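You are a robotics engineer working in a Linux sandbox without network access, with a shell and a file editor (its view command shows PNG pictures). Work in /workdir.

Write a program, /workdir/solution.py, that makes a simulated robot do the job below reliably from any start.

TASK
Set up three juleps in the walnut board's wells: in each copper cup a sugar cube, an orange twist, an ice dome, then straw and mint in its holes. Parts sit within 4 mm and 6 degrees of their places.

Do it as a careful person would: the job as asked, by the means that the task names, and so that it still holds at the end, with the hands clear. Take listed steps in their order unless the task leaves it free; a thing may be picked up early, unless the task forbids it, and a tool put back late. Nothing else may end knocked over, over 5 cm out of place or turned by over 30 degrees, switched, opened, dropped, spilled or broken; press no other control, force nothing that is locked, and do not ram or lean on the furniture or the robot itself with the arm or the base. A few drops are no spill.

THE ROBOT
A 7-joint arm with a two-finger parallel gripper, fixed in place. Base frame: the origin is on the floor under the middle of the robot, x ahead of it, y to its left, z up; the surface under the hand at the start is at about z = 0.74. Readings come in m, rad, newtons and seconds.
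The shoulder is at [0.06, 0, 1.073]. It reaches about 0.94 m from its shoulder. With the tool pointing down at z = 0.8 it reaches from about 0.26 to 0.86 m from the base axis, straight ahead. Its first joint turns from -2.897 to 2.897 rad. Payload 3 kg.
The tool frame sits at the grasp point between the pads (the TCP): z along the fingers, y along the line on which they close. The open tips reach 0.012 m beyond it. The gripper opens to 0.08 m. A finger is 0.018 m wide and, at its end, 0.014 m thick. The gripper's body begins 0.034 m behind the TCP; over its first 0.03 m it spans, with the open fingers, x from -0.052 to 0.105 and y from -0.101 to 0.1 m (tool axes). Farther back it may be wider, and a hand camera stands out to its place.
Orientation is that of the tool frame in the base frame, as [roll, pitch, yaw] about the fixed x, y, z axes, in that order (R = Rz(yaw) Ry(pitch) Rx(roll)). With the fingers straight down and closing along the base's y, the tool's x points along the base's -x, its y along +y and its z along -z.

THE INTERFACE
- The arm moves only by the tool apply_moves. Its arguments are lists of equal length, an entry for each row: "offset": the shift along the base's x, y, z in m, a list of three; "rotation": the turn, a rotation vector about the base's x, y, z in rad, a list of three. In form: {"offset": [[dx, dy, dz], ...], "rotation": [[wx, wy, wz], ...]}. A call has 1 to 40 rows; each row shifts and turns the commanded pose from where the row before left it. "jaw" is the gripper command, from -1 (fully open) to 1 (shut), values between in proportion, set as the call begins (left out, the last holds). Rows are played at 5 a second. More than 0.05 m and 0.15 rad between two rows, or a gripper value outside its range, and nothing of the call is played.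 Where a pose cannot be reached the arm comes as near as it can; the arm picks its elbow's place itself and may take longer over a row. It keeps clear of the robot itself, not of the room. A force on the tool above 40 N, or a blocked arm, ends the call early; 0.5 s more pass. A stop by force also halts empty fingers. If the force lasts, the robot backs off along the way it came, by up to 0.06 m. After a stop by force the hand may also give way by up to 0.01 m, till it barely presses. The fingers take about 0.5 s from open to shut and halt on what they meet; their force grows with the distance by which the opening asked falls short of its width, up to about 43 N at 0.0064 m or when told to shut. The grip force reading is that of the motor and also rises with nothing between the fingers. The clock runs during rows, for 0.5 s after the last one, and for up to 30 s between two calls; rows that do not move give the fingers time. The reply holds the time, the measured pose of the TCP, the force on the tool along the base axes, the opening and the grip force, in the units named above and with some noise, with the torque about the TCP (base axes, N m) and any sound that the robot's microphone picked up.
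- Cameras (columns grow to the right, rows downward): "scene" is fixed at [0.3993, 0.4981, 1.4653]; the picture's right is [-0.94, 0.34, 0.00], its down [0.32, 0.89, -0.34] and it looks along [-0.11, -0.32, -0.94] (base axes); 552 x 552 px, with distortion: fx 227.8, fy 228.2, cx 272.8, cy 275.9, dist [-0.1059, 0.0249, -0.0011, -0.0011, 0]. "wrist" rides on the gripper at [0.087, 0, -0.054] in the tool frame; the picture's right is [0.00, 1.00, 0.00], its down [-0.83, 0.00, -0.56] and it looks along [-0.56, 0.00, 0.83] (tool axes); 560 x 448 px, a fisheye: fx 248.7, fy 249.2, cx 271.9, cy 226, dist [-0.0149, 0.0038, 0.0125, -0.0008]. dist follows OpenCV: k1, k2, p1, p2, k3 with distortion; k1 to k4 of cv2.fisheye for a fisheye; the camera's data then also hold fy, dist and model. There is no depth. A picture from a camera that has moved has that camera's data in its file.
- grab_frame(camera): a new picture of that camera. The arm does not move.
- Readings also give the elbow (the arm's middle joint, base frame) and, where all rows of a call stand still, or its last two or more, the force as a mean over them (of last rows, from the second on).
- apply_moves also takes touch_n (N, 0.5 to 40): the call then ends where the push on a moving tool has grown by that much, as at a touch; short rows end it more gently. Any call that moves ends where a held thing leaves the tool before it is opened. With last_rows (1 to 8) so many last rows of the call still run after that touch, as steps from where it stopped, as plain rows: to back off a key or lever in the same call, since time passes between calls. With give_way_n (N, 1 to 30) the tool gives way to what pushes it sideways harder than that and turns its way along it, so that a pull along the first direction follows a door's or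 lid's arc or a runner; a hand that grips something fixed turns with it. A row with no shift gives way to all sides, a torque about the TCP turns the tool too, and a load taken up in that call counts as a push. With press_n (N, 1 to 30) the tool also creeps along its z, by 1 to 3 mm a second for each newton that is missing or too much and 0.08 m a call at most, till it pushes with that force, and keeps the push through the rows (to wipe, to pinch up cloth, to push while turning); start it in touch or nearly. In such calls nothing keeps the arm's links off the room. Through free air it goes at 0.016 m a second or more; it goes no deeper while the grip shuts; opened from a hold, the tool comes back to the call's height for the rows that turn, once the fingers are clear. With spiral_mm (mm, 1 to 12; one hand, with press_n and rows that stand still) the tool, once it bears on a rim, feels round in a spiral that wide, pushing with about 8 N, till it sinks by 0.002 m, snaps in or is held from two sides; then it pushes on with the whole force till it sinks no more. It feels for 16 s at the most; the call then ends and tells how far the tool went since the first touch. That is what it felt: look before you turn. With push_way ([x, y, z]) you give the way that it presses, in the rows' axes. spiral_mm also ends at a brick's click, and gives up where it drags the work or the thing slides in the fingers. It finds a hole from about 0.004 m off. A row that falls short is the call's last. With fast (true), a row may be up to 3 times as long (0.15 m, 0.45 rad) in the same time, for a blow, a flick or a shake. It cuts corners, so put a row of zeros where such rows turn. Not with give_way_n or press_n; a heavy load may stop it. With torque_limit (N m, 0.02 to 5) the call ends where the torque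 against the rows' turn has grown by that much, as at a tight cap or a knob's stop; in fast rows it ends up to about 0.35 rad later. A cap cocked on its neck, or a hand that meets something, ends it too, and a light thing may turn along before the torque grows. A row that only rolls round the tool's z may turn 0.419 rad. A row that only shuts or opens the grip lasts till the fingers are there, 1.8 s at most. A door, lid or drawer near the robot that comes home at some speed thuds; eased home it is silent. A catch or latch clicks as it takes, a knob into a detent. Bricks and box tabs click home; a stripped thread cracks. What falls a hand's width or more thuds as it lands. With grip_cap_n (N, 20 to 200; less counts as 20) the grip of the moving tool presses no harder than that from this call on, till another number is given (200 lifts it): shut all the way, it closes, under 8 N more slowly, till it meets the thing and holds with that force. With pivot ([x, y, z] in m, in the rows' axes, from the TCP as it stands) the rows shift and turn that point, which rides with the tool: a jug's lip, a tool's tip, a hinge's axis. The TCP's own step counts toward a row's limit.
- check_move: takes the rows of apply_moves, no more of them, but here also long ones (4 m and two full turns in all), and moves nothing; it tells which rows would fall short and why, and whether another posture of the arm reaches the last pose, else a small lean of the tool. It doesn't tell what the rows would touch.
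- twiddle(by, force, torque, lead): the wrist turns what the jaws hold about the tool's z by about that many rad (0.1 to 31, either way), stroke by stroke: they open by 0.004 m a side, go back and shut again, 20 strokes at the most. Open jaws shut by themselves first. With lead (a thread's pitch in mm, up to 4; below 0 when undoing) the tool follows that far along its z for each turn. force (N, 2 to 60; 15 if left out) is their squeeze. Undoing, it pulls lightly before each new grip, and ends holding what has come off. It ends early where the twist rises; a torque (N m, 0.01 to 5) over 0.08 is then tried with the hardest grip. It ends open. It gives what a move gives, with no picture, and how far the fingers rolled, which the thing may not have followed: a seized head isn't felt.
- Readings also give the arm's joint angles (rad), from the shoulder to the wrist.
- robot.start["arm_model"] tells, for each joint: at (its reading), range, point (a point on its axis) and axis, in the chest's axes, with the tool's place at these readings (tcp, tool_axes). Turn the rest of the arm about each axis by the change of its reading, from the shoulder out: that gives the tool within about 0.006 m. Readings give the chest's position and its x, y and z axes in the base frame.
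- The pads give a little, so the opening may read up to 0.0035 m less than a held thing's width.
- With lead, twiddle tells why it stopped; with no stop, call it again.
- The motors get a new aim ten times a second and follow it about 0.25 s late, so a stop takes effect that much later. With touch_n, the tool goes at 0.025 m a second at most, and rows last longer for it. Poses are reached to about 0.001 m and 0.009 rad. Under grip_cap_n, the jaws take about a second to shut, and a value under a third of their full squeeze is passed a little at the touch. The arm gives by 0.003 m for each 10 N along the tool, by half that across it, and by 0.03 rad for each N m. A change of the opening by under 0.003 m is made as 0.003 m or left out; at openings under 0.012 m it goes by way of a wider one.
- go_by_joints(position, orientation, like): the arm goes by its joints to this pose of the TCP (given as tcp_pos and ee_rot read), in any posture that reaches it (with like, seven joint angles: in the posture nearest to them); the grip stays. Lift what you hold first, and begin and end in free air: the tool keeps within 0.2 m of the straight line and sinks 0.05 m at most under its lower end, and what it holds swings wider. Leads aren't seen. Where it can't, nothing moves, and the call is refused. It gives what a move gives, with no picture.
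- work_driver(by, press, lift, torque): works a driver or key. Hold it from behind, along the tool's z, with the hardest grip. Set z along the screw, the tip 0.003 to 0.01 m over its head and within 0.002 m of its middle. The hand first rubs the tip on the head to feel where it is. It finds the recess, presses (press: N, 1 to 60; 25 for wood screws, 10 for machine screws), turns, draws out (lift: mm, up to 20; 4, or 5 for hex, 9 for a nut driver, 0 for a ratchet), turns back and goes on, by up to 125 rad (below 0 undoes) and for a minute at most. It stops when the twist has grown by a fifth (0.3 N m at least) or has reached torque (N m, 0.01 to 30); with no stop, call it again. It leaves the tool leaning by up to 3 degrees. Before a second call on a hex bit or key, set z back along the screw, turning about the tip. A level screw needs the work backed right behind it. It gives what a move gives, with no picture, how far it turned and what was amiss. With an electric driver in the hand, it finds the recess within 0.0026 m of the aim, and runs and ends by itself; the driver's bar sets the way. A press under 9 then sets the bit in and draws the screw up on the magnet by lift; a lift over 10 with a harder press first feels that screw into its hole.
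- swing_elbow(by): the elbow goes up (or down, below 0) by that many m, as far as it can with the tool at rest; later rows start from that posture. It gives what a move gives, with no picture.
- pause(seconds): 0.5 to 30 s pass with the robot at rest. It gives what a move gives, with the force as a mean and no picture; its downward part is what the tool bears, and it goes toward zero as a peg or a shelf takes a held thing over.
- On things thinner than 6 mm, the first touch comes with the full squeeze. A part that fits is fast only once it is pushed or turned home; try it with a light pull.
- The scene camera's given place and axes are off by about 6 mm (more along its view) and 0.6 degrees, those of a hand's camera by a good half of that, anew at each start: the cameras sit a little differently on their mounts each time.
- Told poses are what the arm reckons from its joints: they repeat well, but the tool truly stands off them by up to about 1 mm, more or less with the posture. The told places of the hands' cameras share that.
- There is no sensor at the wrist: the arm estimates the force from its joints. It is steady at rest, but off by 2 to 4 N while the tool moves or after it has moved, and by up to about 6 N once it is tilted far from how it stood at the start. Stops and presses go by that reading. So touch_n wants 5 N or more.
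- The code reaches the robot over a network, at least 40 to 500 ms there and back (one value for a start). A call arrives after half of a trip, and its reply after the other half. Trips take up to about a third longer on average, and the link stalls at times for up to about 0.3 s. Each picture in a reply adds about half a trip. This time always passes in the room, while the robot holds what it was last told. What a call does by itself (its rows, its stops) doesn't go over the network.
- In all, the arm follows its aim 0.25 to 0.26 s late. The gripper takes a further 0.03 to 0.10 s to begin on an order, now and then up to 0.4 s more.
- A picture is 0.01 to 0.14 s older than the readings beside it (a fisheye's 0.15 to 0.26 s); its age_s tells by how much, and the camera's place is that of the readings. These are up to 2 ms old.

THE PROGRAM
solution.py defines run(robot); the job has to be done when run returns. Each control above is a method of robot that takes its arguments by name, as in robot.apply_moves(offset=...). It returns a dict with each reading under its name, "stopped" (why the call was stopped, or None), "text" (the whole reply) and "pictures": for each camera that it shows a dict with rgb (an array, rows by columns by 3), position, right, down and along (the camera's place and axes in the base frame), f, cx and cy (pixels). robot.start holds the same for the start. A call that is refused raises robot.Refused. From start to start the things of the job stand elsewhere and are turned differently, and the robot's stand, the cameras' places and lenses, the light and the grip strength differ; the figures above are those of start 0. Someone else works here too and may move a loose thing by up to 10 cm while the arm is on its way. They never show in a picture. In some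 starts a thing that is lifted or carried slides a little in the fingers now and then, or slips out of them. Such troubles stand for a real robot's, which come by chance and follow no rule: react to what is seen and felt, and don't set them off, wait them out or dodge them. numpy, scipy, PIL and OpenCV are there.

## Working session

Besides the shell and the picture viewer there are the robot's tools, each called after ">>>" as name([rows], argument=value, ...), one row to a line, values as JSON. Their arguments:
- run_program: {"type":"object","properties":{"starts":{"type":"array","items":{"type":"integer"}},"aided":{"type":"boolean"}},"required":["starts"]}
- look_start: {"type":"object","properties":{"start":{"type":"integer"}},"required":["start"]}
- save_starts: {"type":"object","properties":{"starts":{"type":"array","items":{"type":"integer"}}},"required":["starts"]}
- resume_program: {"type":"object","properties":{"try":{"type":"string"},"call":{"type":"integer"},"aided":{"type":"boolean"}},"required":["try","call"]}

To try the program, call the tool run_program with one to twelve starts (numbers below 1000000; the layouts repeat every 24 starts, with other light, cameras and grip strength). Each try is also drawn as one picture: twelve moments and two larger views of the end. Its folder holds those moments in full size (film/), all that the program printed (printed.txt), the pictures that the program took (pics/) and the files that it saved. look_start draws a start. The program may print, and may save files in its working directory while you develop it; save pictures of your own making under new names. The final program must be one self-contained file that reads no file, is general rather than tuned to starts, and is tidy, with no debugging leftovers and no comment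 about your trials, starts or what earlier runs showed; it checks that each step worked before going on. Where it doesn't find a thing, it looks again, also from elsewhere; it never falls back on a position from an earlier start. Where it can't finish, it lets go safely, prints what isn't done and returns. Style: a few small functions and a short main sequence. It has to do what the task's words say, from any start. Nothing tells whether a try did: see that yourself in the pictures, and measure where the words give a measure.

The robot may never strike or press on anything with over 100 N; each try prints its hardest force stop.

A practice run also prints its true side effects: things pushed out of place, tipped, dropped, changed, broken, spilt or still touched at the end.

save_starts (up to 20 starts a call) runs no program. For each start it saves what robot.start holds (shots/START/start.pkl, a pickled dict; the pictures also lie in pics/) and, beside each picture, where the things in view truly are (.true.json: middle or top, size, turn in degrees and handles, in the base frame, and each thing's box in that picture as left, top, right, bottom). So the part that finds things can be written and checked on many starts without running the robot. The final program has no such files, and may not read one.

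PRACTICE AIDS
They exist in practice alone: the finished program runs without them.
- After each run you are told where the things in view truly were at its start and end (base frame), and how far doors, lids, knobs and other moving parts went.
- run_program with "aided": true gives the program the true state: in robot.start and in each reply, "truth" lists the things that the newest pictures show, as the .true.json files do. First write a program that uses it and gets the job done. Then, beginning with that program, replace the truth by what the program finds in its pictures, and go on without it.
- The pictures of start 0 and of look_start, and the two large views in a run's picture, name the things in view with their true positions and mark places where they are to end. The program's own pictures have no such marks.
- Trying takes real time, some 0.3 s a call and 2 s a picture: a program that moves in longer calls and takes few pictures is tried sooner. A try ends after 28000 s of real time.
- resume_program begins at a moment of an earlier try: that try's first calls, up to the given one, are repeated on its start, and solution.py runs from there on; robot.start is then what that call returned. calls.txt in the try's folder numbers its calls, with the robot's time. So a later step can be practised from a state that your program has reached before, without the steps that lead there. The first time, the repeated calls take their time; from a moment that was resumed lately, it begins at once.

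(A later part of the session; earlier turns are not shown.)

```bash
cd /workdir; ls; wc -l src/*.py; cat mk.sh; cat src/a_geom.py src/b_arm.py src/c_pic.py
```

```text
base.py
cam.py
data
dev.py
ed.py
exp
lg.sh
lr.sh
mk.sh
old
pics
runs
shots
solution.py
src
src_v1
start0
survey_prog.py
t1.py
t10.py
t11.py
t12.py
t13.py
t14.py
t15.py
t16.py
t2.py
t20.py
t21.py
t22.py
t23.py
t24.py
t25.py
t26.py
t27.py
t28.py
t29.py
t3.py
t30.py
t31.py
t32.py
t33.py
t34.py
t35.py
t36.py
t37.py
t38.py
t39.py
t4.py
t40.py
t41.py
t5.py
t6.py
t7.py
t8.py
t9.py
tools_show.py
toy
v
vv.py
vw.py
  178 src/a_geom.py
  150 src/b_arm.py
  148 src/c_pic.py
  101 src/d_cal.py
  226 src/e_find.py
  201 src/f_stick.py
  135 src/g_room.py
  108 src/h_plan.py
  187 src/i_hand.py
  106 src/j_count.py
  342 src/k_job.py
 1882 total
#!/bin/bash
# usage: mk.sh extra.py  -> solution.py = src/* + extra
cat src/*.py "$@" > solution.py
"""Sets up three juleps in the walnut board's wells, as the recipe card shows them.

The hand camera surveys the counter and finds the parts. Each part is then looked at closely, gripped in
a way that keeps the hand clear at both ends, put in its place and checked there.
"""
from collections import namedtuple
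from contextlib import suppress
from copy import copy
from itertools import chain, islice, product

import cv2
import numpy as np
from scipy import ndimage
from scipy.optimize import least_squares
from scipy.spatial.transform import Rotation

UP = np.array([0.0, 0.0, 1.0])
TOOL_DOWN = np.diag([-1.0, 1.0, -1.0])
LENS = np.array([0.087, 0.0, -0.054])      # the hand camera's nominal place in the tool frame
PAD = (0.009, 0.0092, 0.0094)              # a finger pad's half width, thickness and reach beyond the TCP
FINGERTIP = 0.012

COUNTER = 0.74
FLOOR = 0.004                              # the thickness of a cup's floor, of the dish and of the ice pan
BOARD_SIZE = (0.135, 0.0475, 0.022)        # half length, half width, height
WELL_PITCH, WELL_RADIUS, WELL_DEPTH = 0.088, 0.0264, 0.010
CUP_HEIGHT, CUP_MOUTH, CUP_FOOT = 0.095, 0.0282, 0.0242
HOLE_HEIGHT, HOLE_DEPTH, HOLE_OFFSET, HOLE_RADIUS = 0.078, 0.056, 0.0125, 0.0041
CUBE_SIDE, TWIST_TOP = 0.015, 0.0115
STICK, CROWN = 0.1245, 0.110               # the length of a straw or stalk; where a stalk's leaves sit
STRAW_RADIUS, STEM_RADIUS = 0.0035, 0.0022

# outline: (height, radius) pairs. seat: where its foot belongs, in the frame of what carries it.
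# grip: the height at which it is held. tilts: of the tool against its axis, the best first.
# sides: the yaws at which it can be gripped. turns: in how many positions round its axis it looks the same.
# width: between the pads. pinch: the opening asked to hold it. opening: to reach round it.
Kind = namedtuple("Kind", "name outline seat grip tilts sides turns width pinch opening")
ROUND = 24
ALL_ROUND = tuple(np.arange(ROUND) * 2 * np.pi / ROUND)
BOARD = Kind("walnut board", None, None, None, None, None, 2, None, None, None)
CUP = Kind("copper cup", ((0, 0.026), (CUP_HEIGHT, 0.030)), (0, 0, BOARD_SIZE[2] - WELL_DEPTH),
           0.084, (0, 0.2, -0.2, 0.4, -0.4, 0.6, -0.6, 0.8, 1.0), ALL_ROUND, ROUND, 0.0585, 0.054, 0.072)
CUBE = Kind("sugar cube", ((0, 0.0105), (CUBE_SIDE, 0.0105)), (0, -0.009, FLOOR),
            0.0178, (0,), ALL_ROUND[::6], 4, 0.0144, 0.011, 0.024)
TWIST = Kind("orange twist", ((0, 0.012), (0.014, 0.012)), (-0.0012, 0.0095, FLOOR),
             0.0145, (0,), ALL_ROUND[::12], 1, 0.0144, 0.011, 0.023)
DOME = Kind("ice dome", ((0, 0.023), (0.05, 0.026), (0.052, 0.029), (0.066, 0.026), (0.076, 0.016), (0.08, 0.003)),
            (0, 0, 0.045), 0.056, (0, 0.15, -0.15, 0.3, -0.3, 0.55, 0.8, 1.0), ALL_ROUND[1::2], 2, 0.056, 0.051, 0.068)
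STRAW = Kind("straw", ((0, STRAW_RADIUS), (STICK, STRAW_RADIUS)), (HOLE_OFFSET, 0, HOLE_HEIGHT - HOLE_DEPTH),
             0.113, (0, 0.2, -0.15, 0.4, 0.6), ALL_ROUND, ROUND, 0.007, 0.0069, 0.018)
MINT = Kind("mint stalk", ((0, STEM_RADIUS), (0.098, STEM_RADIUS), (0.104, 0.013), (CROWN, 0.0165), (0.118, 0.013),
                           (STICK, 0.003)), (-HOLE_OFFSET, 0, HOLE_HEIGHT - HOLE_DEPTH),
            CROWN, (0, 0.3, 0.75, 0.9, 0.62, 1.1, 1.3, 1.45), ALL_ROUND, ROUND, 0.030, 0.026, 0.042)
KINDS = (BOARD, CUP, CUBE, TWIST, DOME, STRAW, MINT)


# ------------------------------------------------------------------ geometry

def unit(v):
    v = np.asarray(v, float)
    return v / (np.linalg.norm(v, axis=-1, keepdims=True) + 1e-12)


def turn(vector):
    return cv2.Rodrigues(np.asarray(vector, float))[0]


def turn_vector(matrix):
    return Rotation.from_matrix(matrix).as_rotvec()


def wrap(angle, period=2 * np.pi):
    return (angle + period / 2) % period - period / 2


def heading(angle):
    return np.array([np.cos(angle), np.sin(angle), 0.0])


def bearing(v):
    return np.arctan2(v[1], v[0])


def at_height(p, z):
    return np.array([p[0], p[1], z])


def apart(a, b):
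    """Distance between two places, seen from above."""
    return np.hypot(a[0] - b[0], a[1] - b[1])


def facing(yaw, tilt=0.0):
    """Tool axes with the fingers down, the camera looking along yaw, and the fingers tilted that way."""
    return turn(yaw * UP) @ turn([0.0, -tilt, 0.0]) @ TOOL_DOWN


def swing(a, b):
    """The shortest rotation vector that turns direction a into direction b."""
    axis = np.cross(a, b)
    return unit(axis) * np.arctan2(np.linalg.norm(axis), np.dot(a, b))


def ramp(x, low, high):
    """Goes from 0 at low to 1 at high."""
    return np.clip((x - low) / (high - low), 0.0, 1.0)


def circle(count):
    """Level directions all round."""
    angles = np.arange(count) * 2 * np.pi / count
    return np.c_[np.cos(angles), np.sin(angles), np.zeros(count)]


def ring_round(way, radius):
    """Eight offsets round a direction."""
    return radius * circle(8) @ turn(swing(UP, way)).T


def box_skin(low, high, step):
    """Points on the faces of a box."""
    axes = [np.linspace(a, b, int(abs(b - a) / step) + 2) for a, b in zip(low, high)]
    points = np.stack(np.meshgrid(*axes), -1).reshape(-1, 3)
    return points[((points == low) | (points == high)).any(1)]


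def thinned(points, cell):
    """One point from each small cube of space."""
    return points[np.unique(np.round(points / cell) @ [1e8, 1e4, 1.0], return_index=True)[1]]


class Pose(namedtuple("Pose", "p R")):
    """A place and three axes. pose @ other chains poses, pose(points) carries points out of its frame."""

    def __matmul__(self, other):
        return Pose(self.p + self.R @ other.p, self.R @ other.R)

    def __call__(self, points):
        return self.p + np.asarray(points) @ self.R.T

    def inverse(self):
        return Pose(-self.p @ self.R, self.R.T)

    def shifted(self, by):
        return Pose(self.p + by, self.R)

    def backed(self, by):
        return self.shifted(-by * self.R[:, 2])

    def spun(self, angle):
        return Pose(self.p, self.R @ turn(angle * UP))


class Part:
    """A thing of the job. Its frame sits under its middle, z along its axis, x to the right once it is in place."""

    def __init__(self, kind, foot, yaw=0.0, way=UP, quality=1.0):
        self.kind, self.quality = kind, quality
        self.pose = Pose(np.array(foot, float), turn(swing(UP, way)) @ turn(yaw * UP))

    foot = property(lambda self: self.pose.p)
    way = property(lambda self: self.pose.R[:, 2])
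    yaw = property(lambda self: bearing(self.pose.R[:, 0]))
    middle = property(lambda self: self.pose(UP * (self.kind.outline[-1][0] / 2 if self.kind.outline else 0.0)))

    def face(self, yaw):
        """Of the positions that the pictures can't tell apart, takes the one nearest to yaw."""
        self.pose = self.pose.spun(yaw + wrap(self.yaw - yaw, 2 * np.pi / max(self.kind.turns, 2)) - self.yaw)
        return self


def skin(kind, step=0.0015):
    """Points on the surface of a thing, in its own frame."""
    if kind is BOARD:
        return box_skin([-BOARD_SIZE[0], -BOARD_SIZE[1], BOARD_SIZE[2]], BOARD_SIZE, step)
    corners = np.array([(0.0, 0.0), *kind.outline, (kind.outline[-1][0], 0.0)])
    rings = np.vstack([np.linspace(a, b, int(np.linalg.norm(b - a) / step) + 2) for a, b in zip(corners, corners[1:])])
    return np.vstack([height * UP + radius * circle(int(2 * np.pi * radius / step) + 3) for height, radius in rings])


# ------------------------------------------------------------------ the arm

class Kinematics:
    """The arm's joints, to tell beforehand which poses it can reach."""

    def __init__(self, start):
        model = start["arm_model"]
        chest = np.array(start["chest position"])
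        self.zero = np.array(model["at"])
        self.limits = np.array(model["range"])
        self.points = np.array(model["point"]) + chest
        self.axes = unit(model["axis"])
        self.tcp = np.array(model["tcp"]) + chest
        self.tool = Rotation.from_euler("xyz", start["ee_rot"]).as_matrix()
        self.shoulder = self.points[0]

    def forward(self, q):
        R, t, points, axes = np.eye(3), np.zeros(3), [], []
        for point, axis, angle in zip(self.points, self.axes, q - self.zero):
            points.append(R @ point + t)
            axes.append(R @ axis)
            R = R @ turn(axis * angle)
            t = points[-1] - R @ point
        return R @ self.tcp + t, R @ self.tool, np.array(points), np.array(axes)

    def azimuth(self, p):
        return bearing(p - self.shoulder)

    def split(self, pose):
        """A tool orientation as its lean from straight down and a yaw within the last joint's range."""
        lean = swing(-UP, pose.R[:, 2])
        yaw = bearing(-(turn(-lean) @ pose.R)[:, 0])
        middle = self.azimuth(pose.p) - self.limits[6].mean()
        return lean, middle + wrap(yaw - middle)

    def swivel(self, q):
        """How far the elbow is swung aside from its highest place."""
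        shoulder, elbow, wrist = self.forward(q)[2][[0, 3, 4]]
        normal = unit(np.cross(wrist - shoulder, elbow - shoulder))
        return np.arcsin(abs(normal[2]) / np.hypot(*unit(wrist - shoulder)[:2]) / 1.001)

    def forearm(self, q):
        """Points round the forearm, whose wrist end bulges to one side."""
        _, _, points, axes = self.forward(q)
        rim = 0.056 * circle(16) @ turn(swing(UP, axes[5])).T
        return np.vstack([points[4] - back * axes[4] + side * axes[5] + rim
                          for back in (0.0, 0.07, 0.14, 0.21) for side in (-0.05, 0.0, 0.065, 0.13)])

    def solve(self, pose):
        """Elbow-up joint angles for a pose, or None where it lies out of easy reach."""
        low, high = self.limits[:, 0] + 0.06, self.limits[:, 1] - 0.06
        low[2:4], high[2] = (-0.1, 0.56), 0.1
        azimuth = self.azimuth(pose.p)
        q = np.array([azimuth, 0.4, 0.0, 1.9, 0.0, 0.8, azimuth - self.split(pose)[1]])
        for _ in range(60):
            q = np.clip(q, low, high)
            here, axes_now, points, axes = self.forward(q)
            error = np.r_[pose.p - here, 0.3 * turn_vector(pose.R @ axes_now.T)]
            if np.linalg.norm(error) < 5e-4:
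                return q
            J = np.vstack([np.cross(axes, here - points).T, 0.3 * axes.T])
            step = J.T @ np.linalg.solve(J @ J.T + 2e-4 * np.eye(6), error)
            J[:, ((q <= low) & (step < 0)) | ((q >= high) & (step > 0))] = 0.0
            step = J.T @ np.linalg.solve(J @ J.T + 2e-4 * np.eye(6), error)
            q = q + step * min(1.0, 0.4 / (np.abs(step).max() + 1e-9))
        return None


class Arm:
    """Moves the tool to absolute poses and keeps the newest readings."""

    def __init__(self, robot):
        self.robot = robot
        self.joints = Kinematics(robot.start)
        self.read(robot.start)
        self.aim, self.resting = self.pose, False

    def read(self, reply):
        self.pose = Pose(np.array(reply["tcp_pos"]), Rotation.from_euler("xyz", reply["ee_rot"]).as_matrix())
        self.q, self.stopped = np.array(reply["joint angles"]), reply.get("stopped")
        self.width, self.squeeze = reply["grip_width"], reply["finger_force"]

    def steps(self, start, end, stride):
        """Poses from start to end, near enough to each other to be rows."""
        (lean0, yaw0), (lean1, yaw1) = self.joints.split(start), self.joints.split(end)
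        angle = np.linalg.norm(lean1 - lean0) + abs(yaw1 - yaw0)
        count = int(np.ceil(max(np.linalg.norm(end.p - start.p) / stride, angle / 0.14, 1)))
        return [Pose(start.p + (end.p - start.p) * s,
                     turn(lean0 + (lean1 - lean0) * s) @ facing(yaw0 + (yaw1 - yaw0) * s))
                for s in np.arange(1, count + 1) / count]

    def miss(self):
        """How far the tool stands from its aim, a turn of a tenth of a radian counting as a centimetre."""
        return max(np.linalg.norm(self.pose.p - self.aim.p), 0.1 * np.linalg.norm(turn_vector(self.pose.R @ self.aim.R.T)))

    def play(self, *poses, stride=0.04, **options):
        """Sends the rows that lead through the poses; tells whether they all ran."""
        path = [self.aim]
        for pose in poses:
            path += self.steps(path[-1], pose, stride)
        self.resting = len(poses) > 2 and poses[-1] is poses[-3]
        for first in range(0, len(path) - 1, 40):
            part = path[first:first + 41]
            self.read(self.robot.apply_moves(
                offset=[(b.p - a.p).tolist() for a, b in zip(part, part[1:])],
                rotation=[turn_vector(b.R @ a.R.T).tolist() for a, b in zip(part, part[1:])], **options))
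            self.aim = part[-1]
            if self.stopped or self.miss() > 0.012:
                self.aim, self.resting = self.pose, False
                return False
        return True

    def move(self, *poses, **options):
        """Goes through the poses, making up for a small shortfall; tells whether the last one was reached."""
        for _ in range(3):
            if not self.play(*poses, **options):
                return False
            if self.miss() < 0.002:
                return True
            self.aim, poses = self.pose, poses[-1:]
        return False

    def feel(self, *poses):
        """Goes slowly through the poses; tells whether it got there without touching anything."""
        return self.play(*poses, touch_n=6)

    def rest(self):
        if not self.resting:
            self.play(self.aim, self.aim, self.aim)

    def open(self, width, rows=2):
        self.play(*[self.aim] * rows, jaw=float(np.clip(1 - width / 0.04, -1, 1)), grip_cap_n=20)
        self.resting = False

    def by_joints(self, pose):
        """Goes to a pose in free air and takes the elbow-up posture there."""
        like = self.joints.solve(pose)
        if like is not None:
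            with suppress(self.robot.Refused):
                self.read(self.robot.go_by_joints(position=pose.p.tolist(), like=like.tolist(),
                                                  orientation=Rotation.from_matrix(pose.R).as_euler("xyz").tolist()))
                self.aim, self.resting = self.pose, False

    def raise_elbow(self):
        if self.joints.swivel(self.q) > 0.15:
            with suppress(self.robot.Refused):
                self.read(self.robot.swing_elbow(by=0.2))
                self.move(self.aim)


# ------------------------------------------------------------------ pictures

def told_axes(data):
    """A camera's right, down and along, as rows."""
    return Rotation.from_matrix([data["right"], data["down"], data["along"]]).as_matrix()


class Picture:
    """A picture of the hand camera, with the mapping between its pixels and the room."""

    def __init__(self, data, tool, width, mount, white):
        self.rgb, white = np.asarray(data["rgb"], np.uint8), np.float32(white)
        tones = np.log(cv2.GaussianBlur(np.float32(self.rgb), (0, 0), 0.6) / white + 0.04)
        self.layers = np.float16([(self.rgb / white).mean(2), tones.mean(2),
                                  tones[..., 0] - tones[..., 1], tones[..., 2] - tones[..., 1]])
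        self.tool, self.width = tool, width
        self.told_place, self.told_axes = np.array(data["position"], float), told_axes(data)
        self.K = np.array([[data["f"], 0, data["cx"]], [0, data["fy"], data["cy"]], [0, 0, 1.0]])
        self.dist = np.array(data["dist"], float)
        self.remount(mount)
        self.free = self.free_pixels()

    gray = property(lambda self: np.float32(self.layers[0]))
    light = property(lambda self: np.float32(self.layers[1]))
    red = property(lambda self: np.float32(self.layers[2]))
    blue = property(lambda self: np.float32(self.layers[3]))

    def remount(self, mount):
        """Applies the camera's measured offset from its told place: a turn and a shift in its own axes."""
        self.axes = turn(mount[:3]) @ self.told_axes
        self.place = self.told_place + mount[3:] @ self.told_axes

    def pixels(self, points):
        v = (np.asarray(points, np.float32) - np.float32(self.place)) @ np.float32(self.axes.T)
        r = np.hypot(v[..., 0], v[..., 1]) + 1e-9
        a = np.arctan2(r, v[..., 2])
        a2, k = a * a, np.float32(self.dist)
        scale = a * (1 + a2 * (k[0] + a2 * (k[1] + a2 * (k[2] + a2 * k[3])))) / r
        scale = np.where(a < 1.4, scale, 10 / r)
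        return v[..., :2] * scale[..., None] * np.float32(self.K.diagonal()[:2]) + np.float32(self.K[:2, 2])

    def own_rays(self, pixels):
        flat = cv2.fisheye.undistortPoints(np.array(pixels, float).reshape(-1, 1, 2), self.K, self.dist)
        return unit(np.c_[flat.reshape(-1, 2), np.ones(len(flat))]).reshape(np.shape(pixels)[:-1] + (3,))

    def rays(self, pixels):
        return self.own_rays(pixels) @ self.axes

    def on_level(self, pixels, z):
        rays = self.rays(pixels)
        return self.place + rays * (z - self.place[2]) / np.minimum(rays[..., 2:], -1e-3)

    def cover(self, mask, points):
        """Clears the pixels behind a convex body."""
        outline = cv2.convexHull(np.round(self.pixels(np.asarray(points))).astype(np.int32))
        cv2.fillConvexPoly(mask, outline, 0)

    def free_pixels(self):
        """The pixels that show the room: inside the lens circle and not hidden by the hand."""
        rows, columns = np.indices(self.rgb.shape[:2])
        radius = np.hypot(columns - self.K[0, 2], rows - self.K[1, 2])
        mask = (radius < 1.08 * self.K[0, 0]).astype(np.uint8)
        edge = self.pixels(self.tool([[0.021, y, -0.030] for y in np.linspace(-0.14, 0.14, 29)]))
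        mask[rows > np.interp(columns, edge[:, 0], edge[:, 1])] = 0
        for side in (-1, 1):
            for part in ([(0.014, -0.002, 0.016), (-0.012, -0.002, 0.018)],
                         [(-0.004, -0.002, 0.016), (-0.024, 0.002, 0.028), (-0.036, 0.002, 0.028)]):
                self.cover(mask, self.tool([[x, side * (self.width / 2 + y), z] for z, *ys in part
                                                 for y in ys for x in (-0.012, 0.012)]))
        mask[[0, -1]] = mask[:, [0, -1]] = 0
        return mask

    def view_of(self, points):
        """Where the points show, and how much this picture counts there."""
        pixels, offset = self.pixels(points), np.float32(self.place) - np.asarray(points, np.float32)
        square = (offset ** 2).sum(-1)
        return pixels, self.at(self.free, pixels) * np.maximum(offset[..., 2], 0.0) ** 2 / square ** 2

    @staticmethod
    def at(image, pixels):
        flat = pixels.reshape(-1, 2).astype(np.float32)
        padded = np.resize(flat, (-(-len(flat) // 256), 256, 2))
        values = cv2.remap(image, padded, None, cv2.INTER_LINEAR)
        return values.reshape((-1,) + image.shape[2:])[:len(flat)].reshape(pixels.shape[:-1] + image.shape[2:])


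class Grid:
    """Square cells over a patch of the counter."""

    def __init__(self, middle, reach, cell):
        self.cell = cell
        self.size = 2 * int(round(reach / cell)) + 1
        self.corner = np.array(middle[:2]) - cell * (self.size // 2)

    def points(self, z):
        rows, columns = np.indices((self.size, self.size))
        return np.float32(self.place(np.stack([columns, rows], -1), z))

    def place(self, cells, z):
        flat = self.corner + np.asarray(cells) * self.cell
        return np.concatenate([flat, np.broadcast_to(z, flat.shape[:-1])[..., None]], -1)

    def cells(self, points):
        return (np.asarray(points)[..., :2] - self.corner) / self.cell

    def round(self, middle, radius):
        """Tells which cells lie near a place."""
        return np.float32(np.linalg.norm(self.points(0.0)[..., :2] - middle[:2], axis=-1) < radius)

    def mean(self, image, inside, reach, yaw=0.0):
        """The mean of an image round each cell, over the offsets x, y (turned by yaw) where inside(x, y) holds."""
        count = int(reach / self.cell) + 1
        y, x = np.mgrid[-count:count + 1, -count:count + 1] * self.cell
        mask = inside(np.cos(yaw) * x + np.sin(yaw) * y, np.cos(yaw) * y - np.sin(yaw) * x).astype(np.float32)
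        return cv2.filter2D(image, -1, mask / mask.sum())

    def ring(self, image, inner, outer):
        return self.mean(image, lambda x, y: (np.hypot(x, y) >= inner) & (np.hypot(x, y) <= outer), outer)

    def box(self, image, yaw, length, width):
        return self.mean(image, lambda x, y: (abs(x) <= length) & (abs(y) <= width), np.hypot(length, width), yaw)

    def best(self, score, yaws, z):
        """The top value, place and yaw of a score that depends on a yaw."""
        (_, top, _, cell), yaw = max(((cv2.minMaxLoc(score(yaw)), yaw) for yaw in yaws), key=lambda found: found[0][1])
        return top, self.place(cell, z), yaw

    def peaks(self, score, least, spacing, z, most=12):
        """The places of a score's local maxima, the highest first."""
        top = ndimage.maximum_filter(score, int(2 * spacing / self.cell) + 1)
        cells = np.argwhere((score >= top) & (score > least))
        places = []
        for cell in cells[np.argsort(-score[tuple(cells.T)])][:20 * most]:
            if all(apart(self.place(cell[::-1], z), other) > spacing for other in places):
                places.append(self.place(cell[::-1], z))
        return places[:most]


def blend(pictures, layers, points):
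    """The mean over the pictures of what their layers show at the points."""
    total = weights = 0.0
    for picture, layer in zip(pictures, layers):
        pixels, weight = picture.view_of(points)
        weight = weight[..., None] if layer.ndim == 3 else weight
        total, weights = total + picture.at(layer, pixels) * weight, weights + weight
    return np.float32(total / (weights + 1e-3))
```

```bash
cd /workdir; cat src/d_cal.py src/e_find.py
```

```text
# ------------------------------------------------------------------ the camera's mount

def matched_pixels(pictures):
    """Pixel pairs that show the same spot in two pictures, as (first, second, pixels, pixels)."""
    sift, features, pairs = cv2.SIFT_create(1500, contrastThreshold=0.015), [], []
    for picture in pictures:
        grid = Grid(picture.on_level(picture.K[:2, 2], COUNTER), 0.42, 0.0012)
        pixels = picture.pixels(grid.points(COUNTER))
        gray = np.uint8(picture.at(picture.rgb, pixels).mean(2))
        mask = cv2.erode(picture.at(picture.free, pixels), np.ones((11, 11)))
        keys, codes = sift.detectAndCompute(gray, mask)
        spots = grid.place(np.reshape([key.pt for key in keys], (-1, 2)) - 0.25, COUNTER)
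        features.append((picture.pixels(spots), codes))
    for i, j in zip(*np.triu_indices(len(pictures), 1)):
        if min(len(features[i][0]), len(features[j][0])) > 10:
            matches = cv2.BFMatcher().knnMatch(features[i][1], features[j][1], 2)
            good = np.array([(a.queryIdx, a.trainIdx) for a, b in matches if a.distance < 0.7 * b.distance])
            if len(good) > 10 and np.linalg.norm(pictures[i].place - pictures[j].place) > 0.05:
                pairs.append((pictures[i], pictures[j], features[i][0][good[:, 0]], features[j][0][good[:, 1]]))
    return pairs


def crossing(place_a, rays_a, place_b, rays_b):
    """Where pairs of rays pass each other, and how far apart, as an angle."""
    normal = np.cross(rays_a, rays_b)
    square = (normal ** 2).sum(-1) + 1e-9
    along_a = (np.cross(place_b - place_a, rays_b) * normal).sum(-1) / square
    along_b = (np.cross(place_b - place_a, rays_a) * normal).sum(-1) / square
    points = (place_a + along_a[..., None] * rays_a + place_b + along_b[..., None] * rays_b) / 2
    return points, ((place_b - place_a) * normal).sum(-1) / np.sqrt(square) / np.hypot(along_a, along_b)


def pad_marks(pictures):
    """Pixels on the outer edge and on the tip of each finger's dark pad, found by the corner that these make."""
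    picture, span, marks = pictures[0], np.arange(-200, 201) * 0.0001, []
    image = np.float32(np.max([p.rgb.mean(2) for p in pictures], axis=0))
    for side in (-1, 1):
        y, z = np.meshgrid(picture.width / 2 + PAD[1] + span, PAD[2] + span)
        spots = picture.pixels(picture.tool(np.stack([0 * y + PAD[0], side * y, z], -1)))
        patch = picture.at(image, spots)
        means = cv2.blur(np.log(patch + 10), (30, 30))
        corner = np.minimum(means[30:, :-30], means[:-30, 30:]) - means[:-30, :-30]
        row, column = np.add(cv2.minMaxLoc(corner[50:-50, 50:-50])[3][::-1], 65)
        outer = column + steepest(patch[None, row - 50:row - 20, column - 15:column + 16].mean(1), np.arange(-15, 16))[0][0]
        tip = row + steepest(patch[None, row - 15:row + 16, column - 50:column - 20].mean(2), np.arange(-15, 16))[0][0]
        marks.append((side, spots[row - 35, int(round(outer))], spots[int(round(tip)), column - 35]))
    return marks


def damped(misfit):
    """Lets large misfits count little."""
    return np.sign(misfit) * np.sqrt(np.log1p(misfit ** 2))


def calibrate(pictures):
    """The camera's offset on its mount, from spots seen in several pictures, most of them on the counter,
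    and from the finger pads."""
    pairs = [(a, a.own_rays(u), b, b.own_rays(v)) for a, b, u, v in matched_pixels(pictures)]
    first, marks = pictures[0], pad_marks(pictures)

    def meetings(mount):
        for picture in pictures:
            picture.remount(mount)
        found = [crossing(a.place, u @ a.axes, b.place, v @ b.axes) for a, u, b, v in pairs]
        return np.vstack([f[0] for f in found]), np.concatenate([f[1] for f in found])

    def on_pad(pixel):
        lens, ray = first.tool.inverse()(first.place), first.rays(pixel) @ first.tool.R
        return lens + ray * (PAD[0] - lens[0]) / ray[0]

    def misfit(mount, level):
        points, gaps = meetings(mount)
        pads = [(side * on_pad(outer)[1] - first.width / 2 - PAD[1], on_pad(tip)[2] - PAD[2])
                for side, outer, tip in marks]
        return np.r_[damped(gaps[likely] / 0.0016), level * damped((points[likely, 2] - COUNTER) / 0.002),
                     np.ravel(pads) / 0.00013, mount / 0.008]

    mount = np.zeros(6)
    points, gaps = meetings(mount)
    likely = (np.abs(gaps) < 0.04) & (np.abs(points[:, 2] - COUNTER - 0.12) < 0.16)
    for level in (0.0, 0.7):
        mount = least_squares(misfit, mount, x_scale=0.001, args=(level,)).x
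    meetings(mount)
    return mount


def tool_from_camera(sights):
    """From pairs of the tool's coarse and the camera's fine axes: the turn between them, and the former's bias."""
    mean = Rotation.from_matrix([camera @ tool for tool, camera in sights]).mean().as_matrix()
    gaps = np.ravel([turn_vector(tool @ mean.T @ camera) for tool, camera in sights])
    shares = np.linalg.lstsq(np.vstack([np.c_[tool, np.eye(3)] for tool, _ in sights]), gaps, rcond=0.01)[0]
    return mean @ turn(shares[:3]), turn(shares[3:])


def white_of(frames):
    """The colour of the counter's marble in this light."""
    colours = np.vstack([np.reshape(frame["rgb"], (-1, 3))[::17] for frame in frames]).astype(float)
    level = colours.mean(1)
    return np.median(colours[(level > np.percentile(level, 55)) & (level < np.percentile(level, 90))], axis=0)


# ------------------------------------------------------------------ finding things by their edges

def steepest(profiles, span):
    """Where each profile rises most steeply, and by how much per metre."""
    slope = ndimage.gaussian_filter1d(profiles, 1.5, order=1, mode="nearest") / (span[1] - span[0])
    rows, best = np.arange(len(slope)), np.clip(slope.argmax(1), 1, len(span) - 2)
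    before, top, after = slope[rows, best - 1], slope[rows, best], slope[rows, best + 1]
    shift = np.clip(0.5 * (before - after) / np.minimum(before - 2 * top + after, -1e-9), -1, 1)
    return span[best] + shift * (span[1] - span[0]), top


def fit_outline(pictures, outline, guess, slack, reaches=(0.005, 0.0025), shows=None, shade=lambda p: p.gray):
    """Fits an outline's figures to dark-to-bright edges; tells the share of the outline that was met.

    outline(figures) gives level edges as points, each with the direction to its brighter side.
    """
    figures = guess = np.array(guess, float)
    slack = np.array(slack)
    for reach in reaches:
        points, normals = outline(figures)
        span, marks = np.linspace(-reach, reach, 21), []
        for picture in pictures:
            pixels, weight = picture.view_of(points[:, None] + span[:, None] * normals[:, None])
            offset, rise = steepest(picture.at(shade(picture), pixels), span)
            weight = weight.min(1) * (shows(picture, points, normals) if shows else 1.0)
            marks += [np.c_[np.arange(len(points)), np.tile(picture.place, (len(points), 1)),
                            points + offset[:, None] * normals, weight, rise][weight > 0]]
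        marks = np.vstack(marks)
        if len(marks) < 12:
            return guess, 0.0
        index, lens, spot, clear = marks[:, 0].astype(int), marks[:, 1:4], marks[:, 4:7], ramp(marks[:, 8], 4, 20)
        weight = marks[:, 7] / marks[:, 7].max()

        def gaps(figures):
            points, normals = (part[index] for part in outline(figures))
            met = lens + (spot - lens) * ((points[:, 2] - lens[:, 2]) / (spot[:, 2] - lens[:, 2]))[:, None]
            return ((met - points) * normals).sum(1) / 0.0005

        def misfit(figures):
            gap = gaps(figures)
            return np.r_[np.sqrt(weight * clear) * gap / (1 + gap ** 2) ** 0.35, (figures - guess) / slack]

        figures = least_squares(misfit, figures, x_scale=slack, max_nfev=30).x
    return figures, np.average(clear * (np.abs(gaps(figures)) < 2), weights=weight)


def rectangle(half_length, half_width, step):
    """Points round a rectangle, short of its corners, with their outward directions."""
    points, normals = [], []
    for side in (-1, 1):
        for t in np.linspace(-0.75, 0.75, max(int(1.5 * half_length / step), 5)):
            points.append([t * half_length, side * half_width, 0.0])
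            normals.append([0.0, side, 0.0])
        for t in np.linspace(-0.75, 0.75, max(int(1.5 * half_width / step), 5)):
            points.append([side * half_length, t * half_width, 0.0])
            normals.append([side, 0.0, 0.0])
    return np.array(points), np.array(normals)


def far_side(picture, points, normals):
    """Tells which edges of a top face stand free against what lies behind them."""
    return ((points - picture.place) * normals).sum(1) > 0.0


def fit_board(pictures, middle, yaw):
    points, normals = rectangle(*BOARD_SIZE[:2], 0.004)
    sides, ways = len(points), circle(36)
    points = np.vstack([points] + [ways * WELL_RADIUS + [k * WELL_PITCH, 0, 0] for k in (-1, 0, 1)])
    normals = np.vstack([normals, ways, ways, ways])
    well = np.arange(len(points)) >= sides

    def outline(f):
        grown = points + normals * np.where(well, f[4], f[3])[:, None]
        return grown @ turn(f[2] * UP).T + [f[0], f[1], COUNTER + BOARD_SIZE[2]], normals @ turn(f[2] * UP).T

    f, share = fit_outline(pictures, outline, [*middle[:2], yaw, 0, 0], [0.01, 0.01, 0.1, 1e-4, 1e-4],
                           (0.008, 0.004, 0.0025), lambda *edge: far_side(*edge) | well)
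    return Part(BOARD, at_height(f, COUNTER), f[2], quality=share)


def find_boards(pictures, middle, reach):
    grid, (length, width, height) = Grid(middle, reach + BOARD_SIZE[0], 0.003), BOARD_SIZE
    walnut = blend(pictures, (ramp(p.red, 0.07, 0.15) * ramp(p.light, -0.15, -0.35) * ramp(p.blue, -0.42, -0.28)
                              for p in pictures), grid.points(COUNTER + height))
    score, middle, yaw = grid.best(
        lambda yaw: 3 * grid.box(walnut, yaw, length, width) - 2 * grid.box(walnut, yaw, length + 0.01, width + 0.01),
        np.radians(np.arange(0, 180, 2)), COUNTER)
    return sure([fit_board(pictures, middle, yaw)] if score > 0.6 else [], 0.35)


def sure(parts, least):
    """The parts that were seen well enough, the best first, each once."""
    kept = []
    for part in sorted(parts, key=lambda part: -part.quality):
        if part.quality >= least and all(np.linalg.norm(part.middle - other.middle) > 0.008 for other in kept):
            kept.append(part)
    return kept


def fit_cup(pictures, rim):
    ways = circle(48)
    f, share = fit_outline(pictures, lambda f: (f[:3] + ways * f[3], ways), [*rim, CUP_MOUTH],
                           [0.01, 0.01, 0.002, 0.0003])
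    return Part(CUP, f[:3] - CUP_HEIGHT * UP, quality=share)


def find_cups(pictures, middle, reach, floor=COUNTER):
    grid = Grid(middle, reach + 0.035, 0.002)
    inside = blend(pictures, (ramp(p.light, -0.7, -1.4) * ramp(p.red - p.blue, 0.0, 0.2) for p in pictures),
                   grid.points(floor + CUP_HEIGHT))
    score = grid.ring(inside, 0.019, 0.026) - grid.ring(inside, 0.030, 0.035)
    return sure([fit_cup(pictures, rim) for rim in grid.peaks(score, 0.3, 0.03, floor + CUP_HEIGHT)], 0.5)


def fit_near_arc(picture, middle, radius, reach, shade):
    """The middle of a level circle whose side towards the camera shows, and the share of that side that was met."""
    ways = circle(72)
    ways = ways[ways @ unit(at_height(picture.place - middle, 0.0)) > 0.35]
    f, share = fit_outline([picture], lambda f: (at_height(f, middle[2]) + ways * f[2], ways), [*middle[:2], radius],
                           [0.01, 0.01, 0.0001], (reach, 0.004, 0.0025), shade=shade)
    return at_height(f, middle[2]), share


def fit_held_cup(picture, pose):
    """The cup that hangs from the fingers about at this pose, measured by the edge of its foot against marble."""
    foot, share = fit_near_arc(picture, pose.p, CUP_FOOT, 0.014, lambda p: 0.5 * ramp(p.red - p.blue, 0.45, 0.05))
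    return hung(CUP, pose, foot, pose(CUP.grip * UP), share)


def fit_cup_and_well(picture, pose, seat):
    """The cup that hangs just over a well, and the seat in that well, by the dark gap that shows between them."""
    foot, share = fit_near_arc(picture, pose.p, CUP_FOOT, 0.005, lambda p: np.float32(p.rgb @ [-2, 0, 1]) / 250)
    mouth, clear = fit_near_arc(picture, seat(WELL_DEPTH * UP), WELL_RADIUS, 0.005, lambda p: 0.5 * p.light)
    return hung(CUP, pose, foot, pose(CUP.grip * UP), min(share, clear)), Pose(mouth - WELL_DEPTH * UP, seat.R)


def hung(kind, pose, foot, upper, quality):
    """A part turned from a pose, no more than it takes to have its axis run from foot through upper."""
    part = Part(kind, foot, quality=quality)
    part.pose = Pose(foot, turn(swing(pose.R[:, 2], upper - foot)) @ pose.R)
    return part


def fit_dome(pictures, middle, yaw):
    ways, side = np.tile(circle(20), (2, 1)), np.repeat([-1.0, 1.0], 20)
    slope = np.outer(0.45 * side * ways[:, 0], UP)

    def outline(f):
        points = np.outer(side * HOLE_OFFSET, [1, 0, 0]) + (ways - slope) * f[4]
        return points @ turn(f[3] * UP).T + f[:3], ways @ turn(f[3] * UP).T

    f, share = fit_outline(pictures, outline, [*middle, yaw, HOLE_RADIUS], [0.005, 0.005, 0.002, 0.3, 0.0003],
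                           (0.003, 0.002))
    return Part(DOME, f[:3] - HOLE_HEIGHT * UP, f[3], quality=share)


def find_domes(pictures, middle, reach, floor=COUNTER + FLOOR):
    grid, z = Grid(middle, reach + 0.022, 0.0012), floor + HOLE_HEIGHT
    gray, cool = cv2.split(blend(pictures, (np.dstack([p.gray, p.blue - p.red]) for p in pictures), grid.points(z)))
    around = grid.ring(gray, 0.006, 0.009)
    score = (1 - grid.ring(gray, 0.0, 0.0035) / (around + 0.05)) * ramp(around, 0.35, 0.6)
    holes = grid.peaks(score * ramp(grid.ring(cool, 0.006, 0.009), 0.02, 0.1), 0.15, 0.006, z)
    return sure([fit_dome(pictures, (a + b) / 2, bearing(b - a)) for i, a in enumerate(holes) for b in holes[:i]
                 if abs(apart(a, b) - 2 * HOLE_OFFSET) < 0.004], 0.7)


def fit_cube(pictures, top, reach=0.005, shade=lambda p: p.gray):
    grid, half = Grid(top, reach + 0.015, 0.0005), CUBE_SIDE / 2
    gray, near = blend(pictures, map(shade, pictures), grid.points(top[2])), grid.round(top, reach)
    _, top, yaw = grid.best(lambda yaw: grid.box(gray, yaw, half, half) - grid.box(gray, yaw, 0.01, 0.01) + near,
                            np.radians(np.arange(0, 90, 5)), top[2])
    points, normals = rectangle(half, half, 0.001)

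    def outline(f):
        return (points + normals * f[4]) @ turn(f[3] * UP).T + f[:3], -normals @ turn(f[3] * UP).T

    f, share = fit_outline(pictures, outline, [*top, yaw, 0.0], [0.003, 0.003, 0.0005, 0.2, 0.0003], (0.002, 0.0015),
                           lambda picture, points, normals: np.where(far_side(picture, points, -normals), 1.0, 0.3),
                           shade)
    return Part(CUBE, f[:3] - CUBE_SIDE * UP, f[3], quality=share)


def find_cubes(pictures, middle, reach, floor=COUNTER + FLOOR):
    grid = Grid(middle, reach + 0.017, 0.0012)
    white = blend(pictures, (np.minimum(p.gray, 1.1) * ramp(p.red - p.blue, 0.3, 0.15) for p in pictures),
                  grid.points(floor + CUBE_SIDE))
    score = grid.ring(white, 0.0, 0.006) - grid.ring(white, 0.012, 0.017)
    return sure([fit_cube(pictures, top) for top in grid.peaks(score, 0.25, 0.008, floor + CUBE_SIDE)], 0.72)


def peel(picture):
    return ramp(picture.red, 0.15, 0.4) * ramp(picture.blue, -0.15, -0.5)


def fit_twist(pictures, top, shade=lambda p: peel(p) * np.minimum(p.gray / 0.5, 1.2), cup=None):
    """A twist by the two turns of its peel. They look the same from either end."""
    grid = Grid(top, 0.022, 0.0005)
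    orange = blend(pictures, map(shade, pictures), grid.points(top[2])) * (grid.round(cup.foot, 0.022) if cup else 1)
    near = grid.round(top, 0.006)

    def bands(x, y):
        return (abs(y) < 0.0075) & (abs(abs(x + 0.21 * y) - 0.005) < 0.0042)

    def beside(x, y):
        return (abs(y) < 0.011) & (abs(x + 0.21 * y) < 0.013) & ~bands(x, y)

    score, top, yaw = grid.best(
        lambda yaw: grid.mean(orange, bands, 0.015, yaw) - grid.mean(orange, beside, 0.019, yaw) + near,
        np.radians(np.arange(0, 180, 2)), top[2])
    return Part(TWIST, top - TWIST_TOP * UP, yaw, quality=score - 1)


def find_twists(pictures, middle, reach, floor=COUNTER + FLOOR):
    grid = Grid(middle, reach + 0.018, 0.0012)
    orange = blend(pictures, map(peel, pictures), grid.points(floor + TWIST_TOP))
    score = grid.ring(orange, 0.0, 0.007) - 1.5 * grid.ring(orange, 0.014, 0.018)
    return sure([fit_twist(pictures, top) for top in grid.peaks(score, 0.5, 0.008, floor + TWIST_TOP)], 0.45)


def fit_in_cup(kind, pictures, cup, seat):
    """The cube or twist on a cup's floor, where shade and copper dull its colours."""
    if kind is CUBE:
        return fit_cube(pictures, cup.pose((FLOOR + CUBE_SIDE) * UP), 0.017, lambda p: 0.5 * ramp(p.red, 0.4, 0.0))
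    return fit_twist(pictures, seat(TWIST_TOP * UP), lambda p: ramp(-p.blue - 0.3 * p.red, 0.1, 0.3), cup)
```

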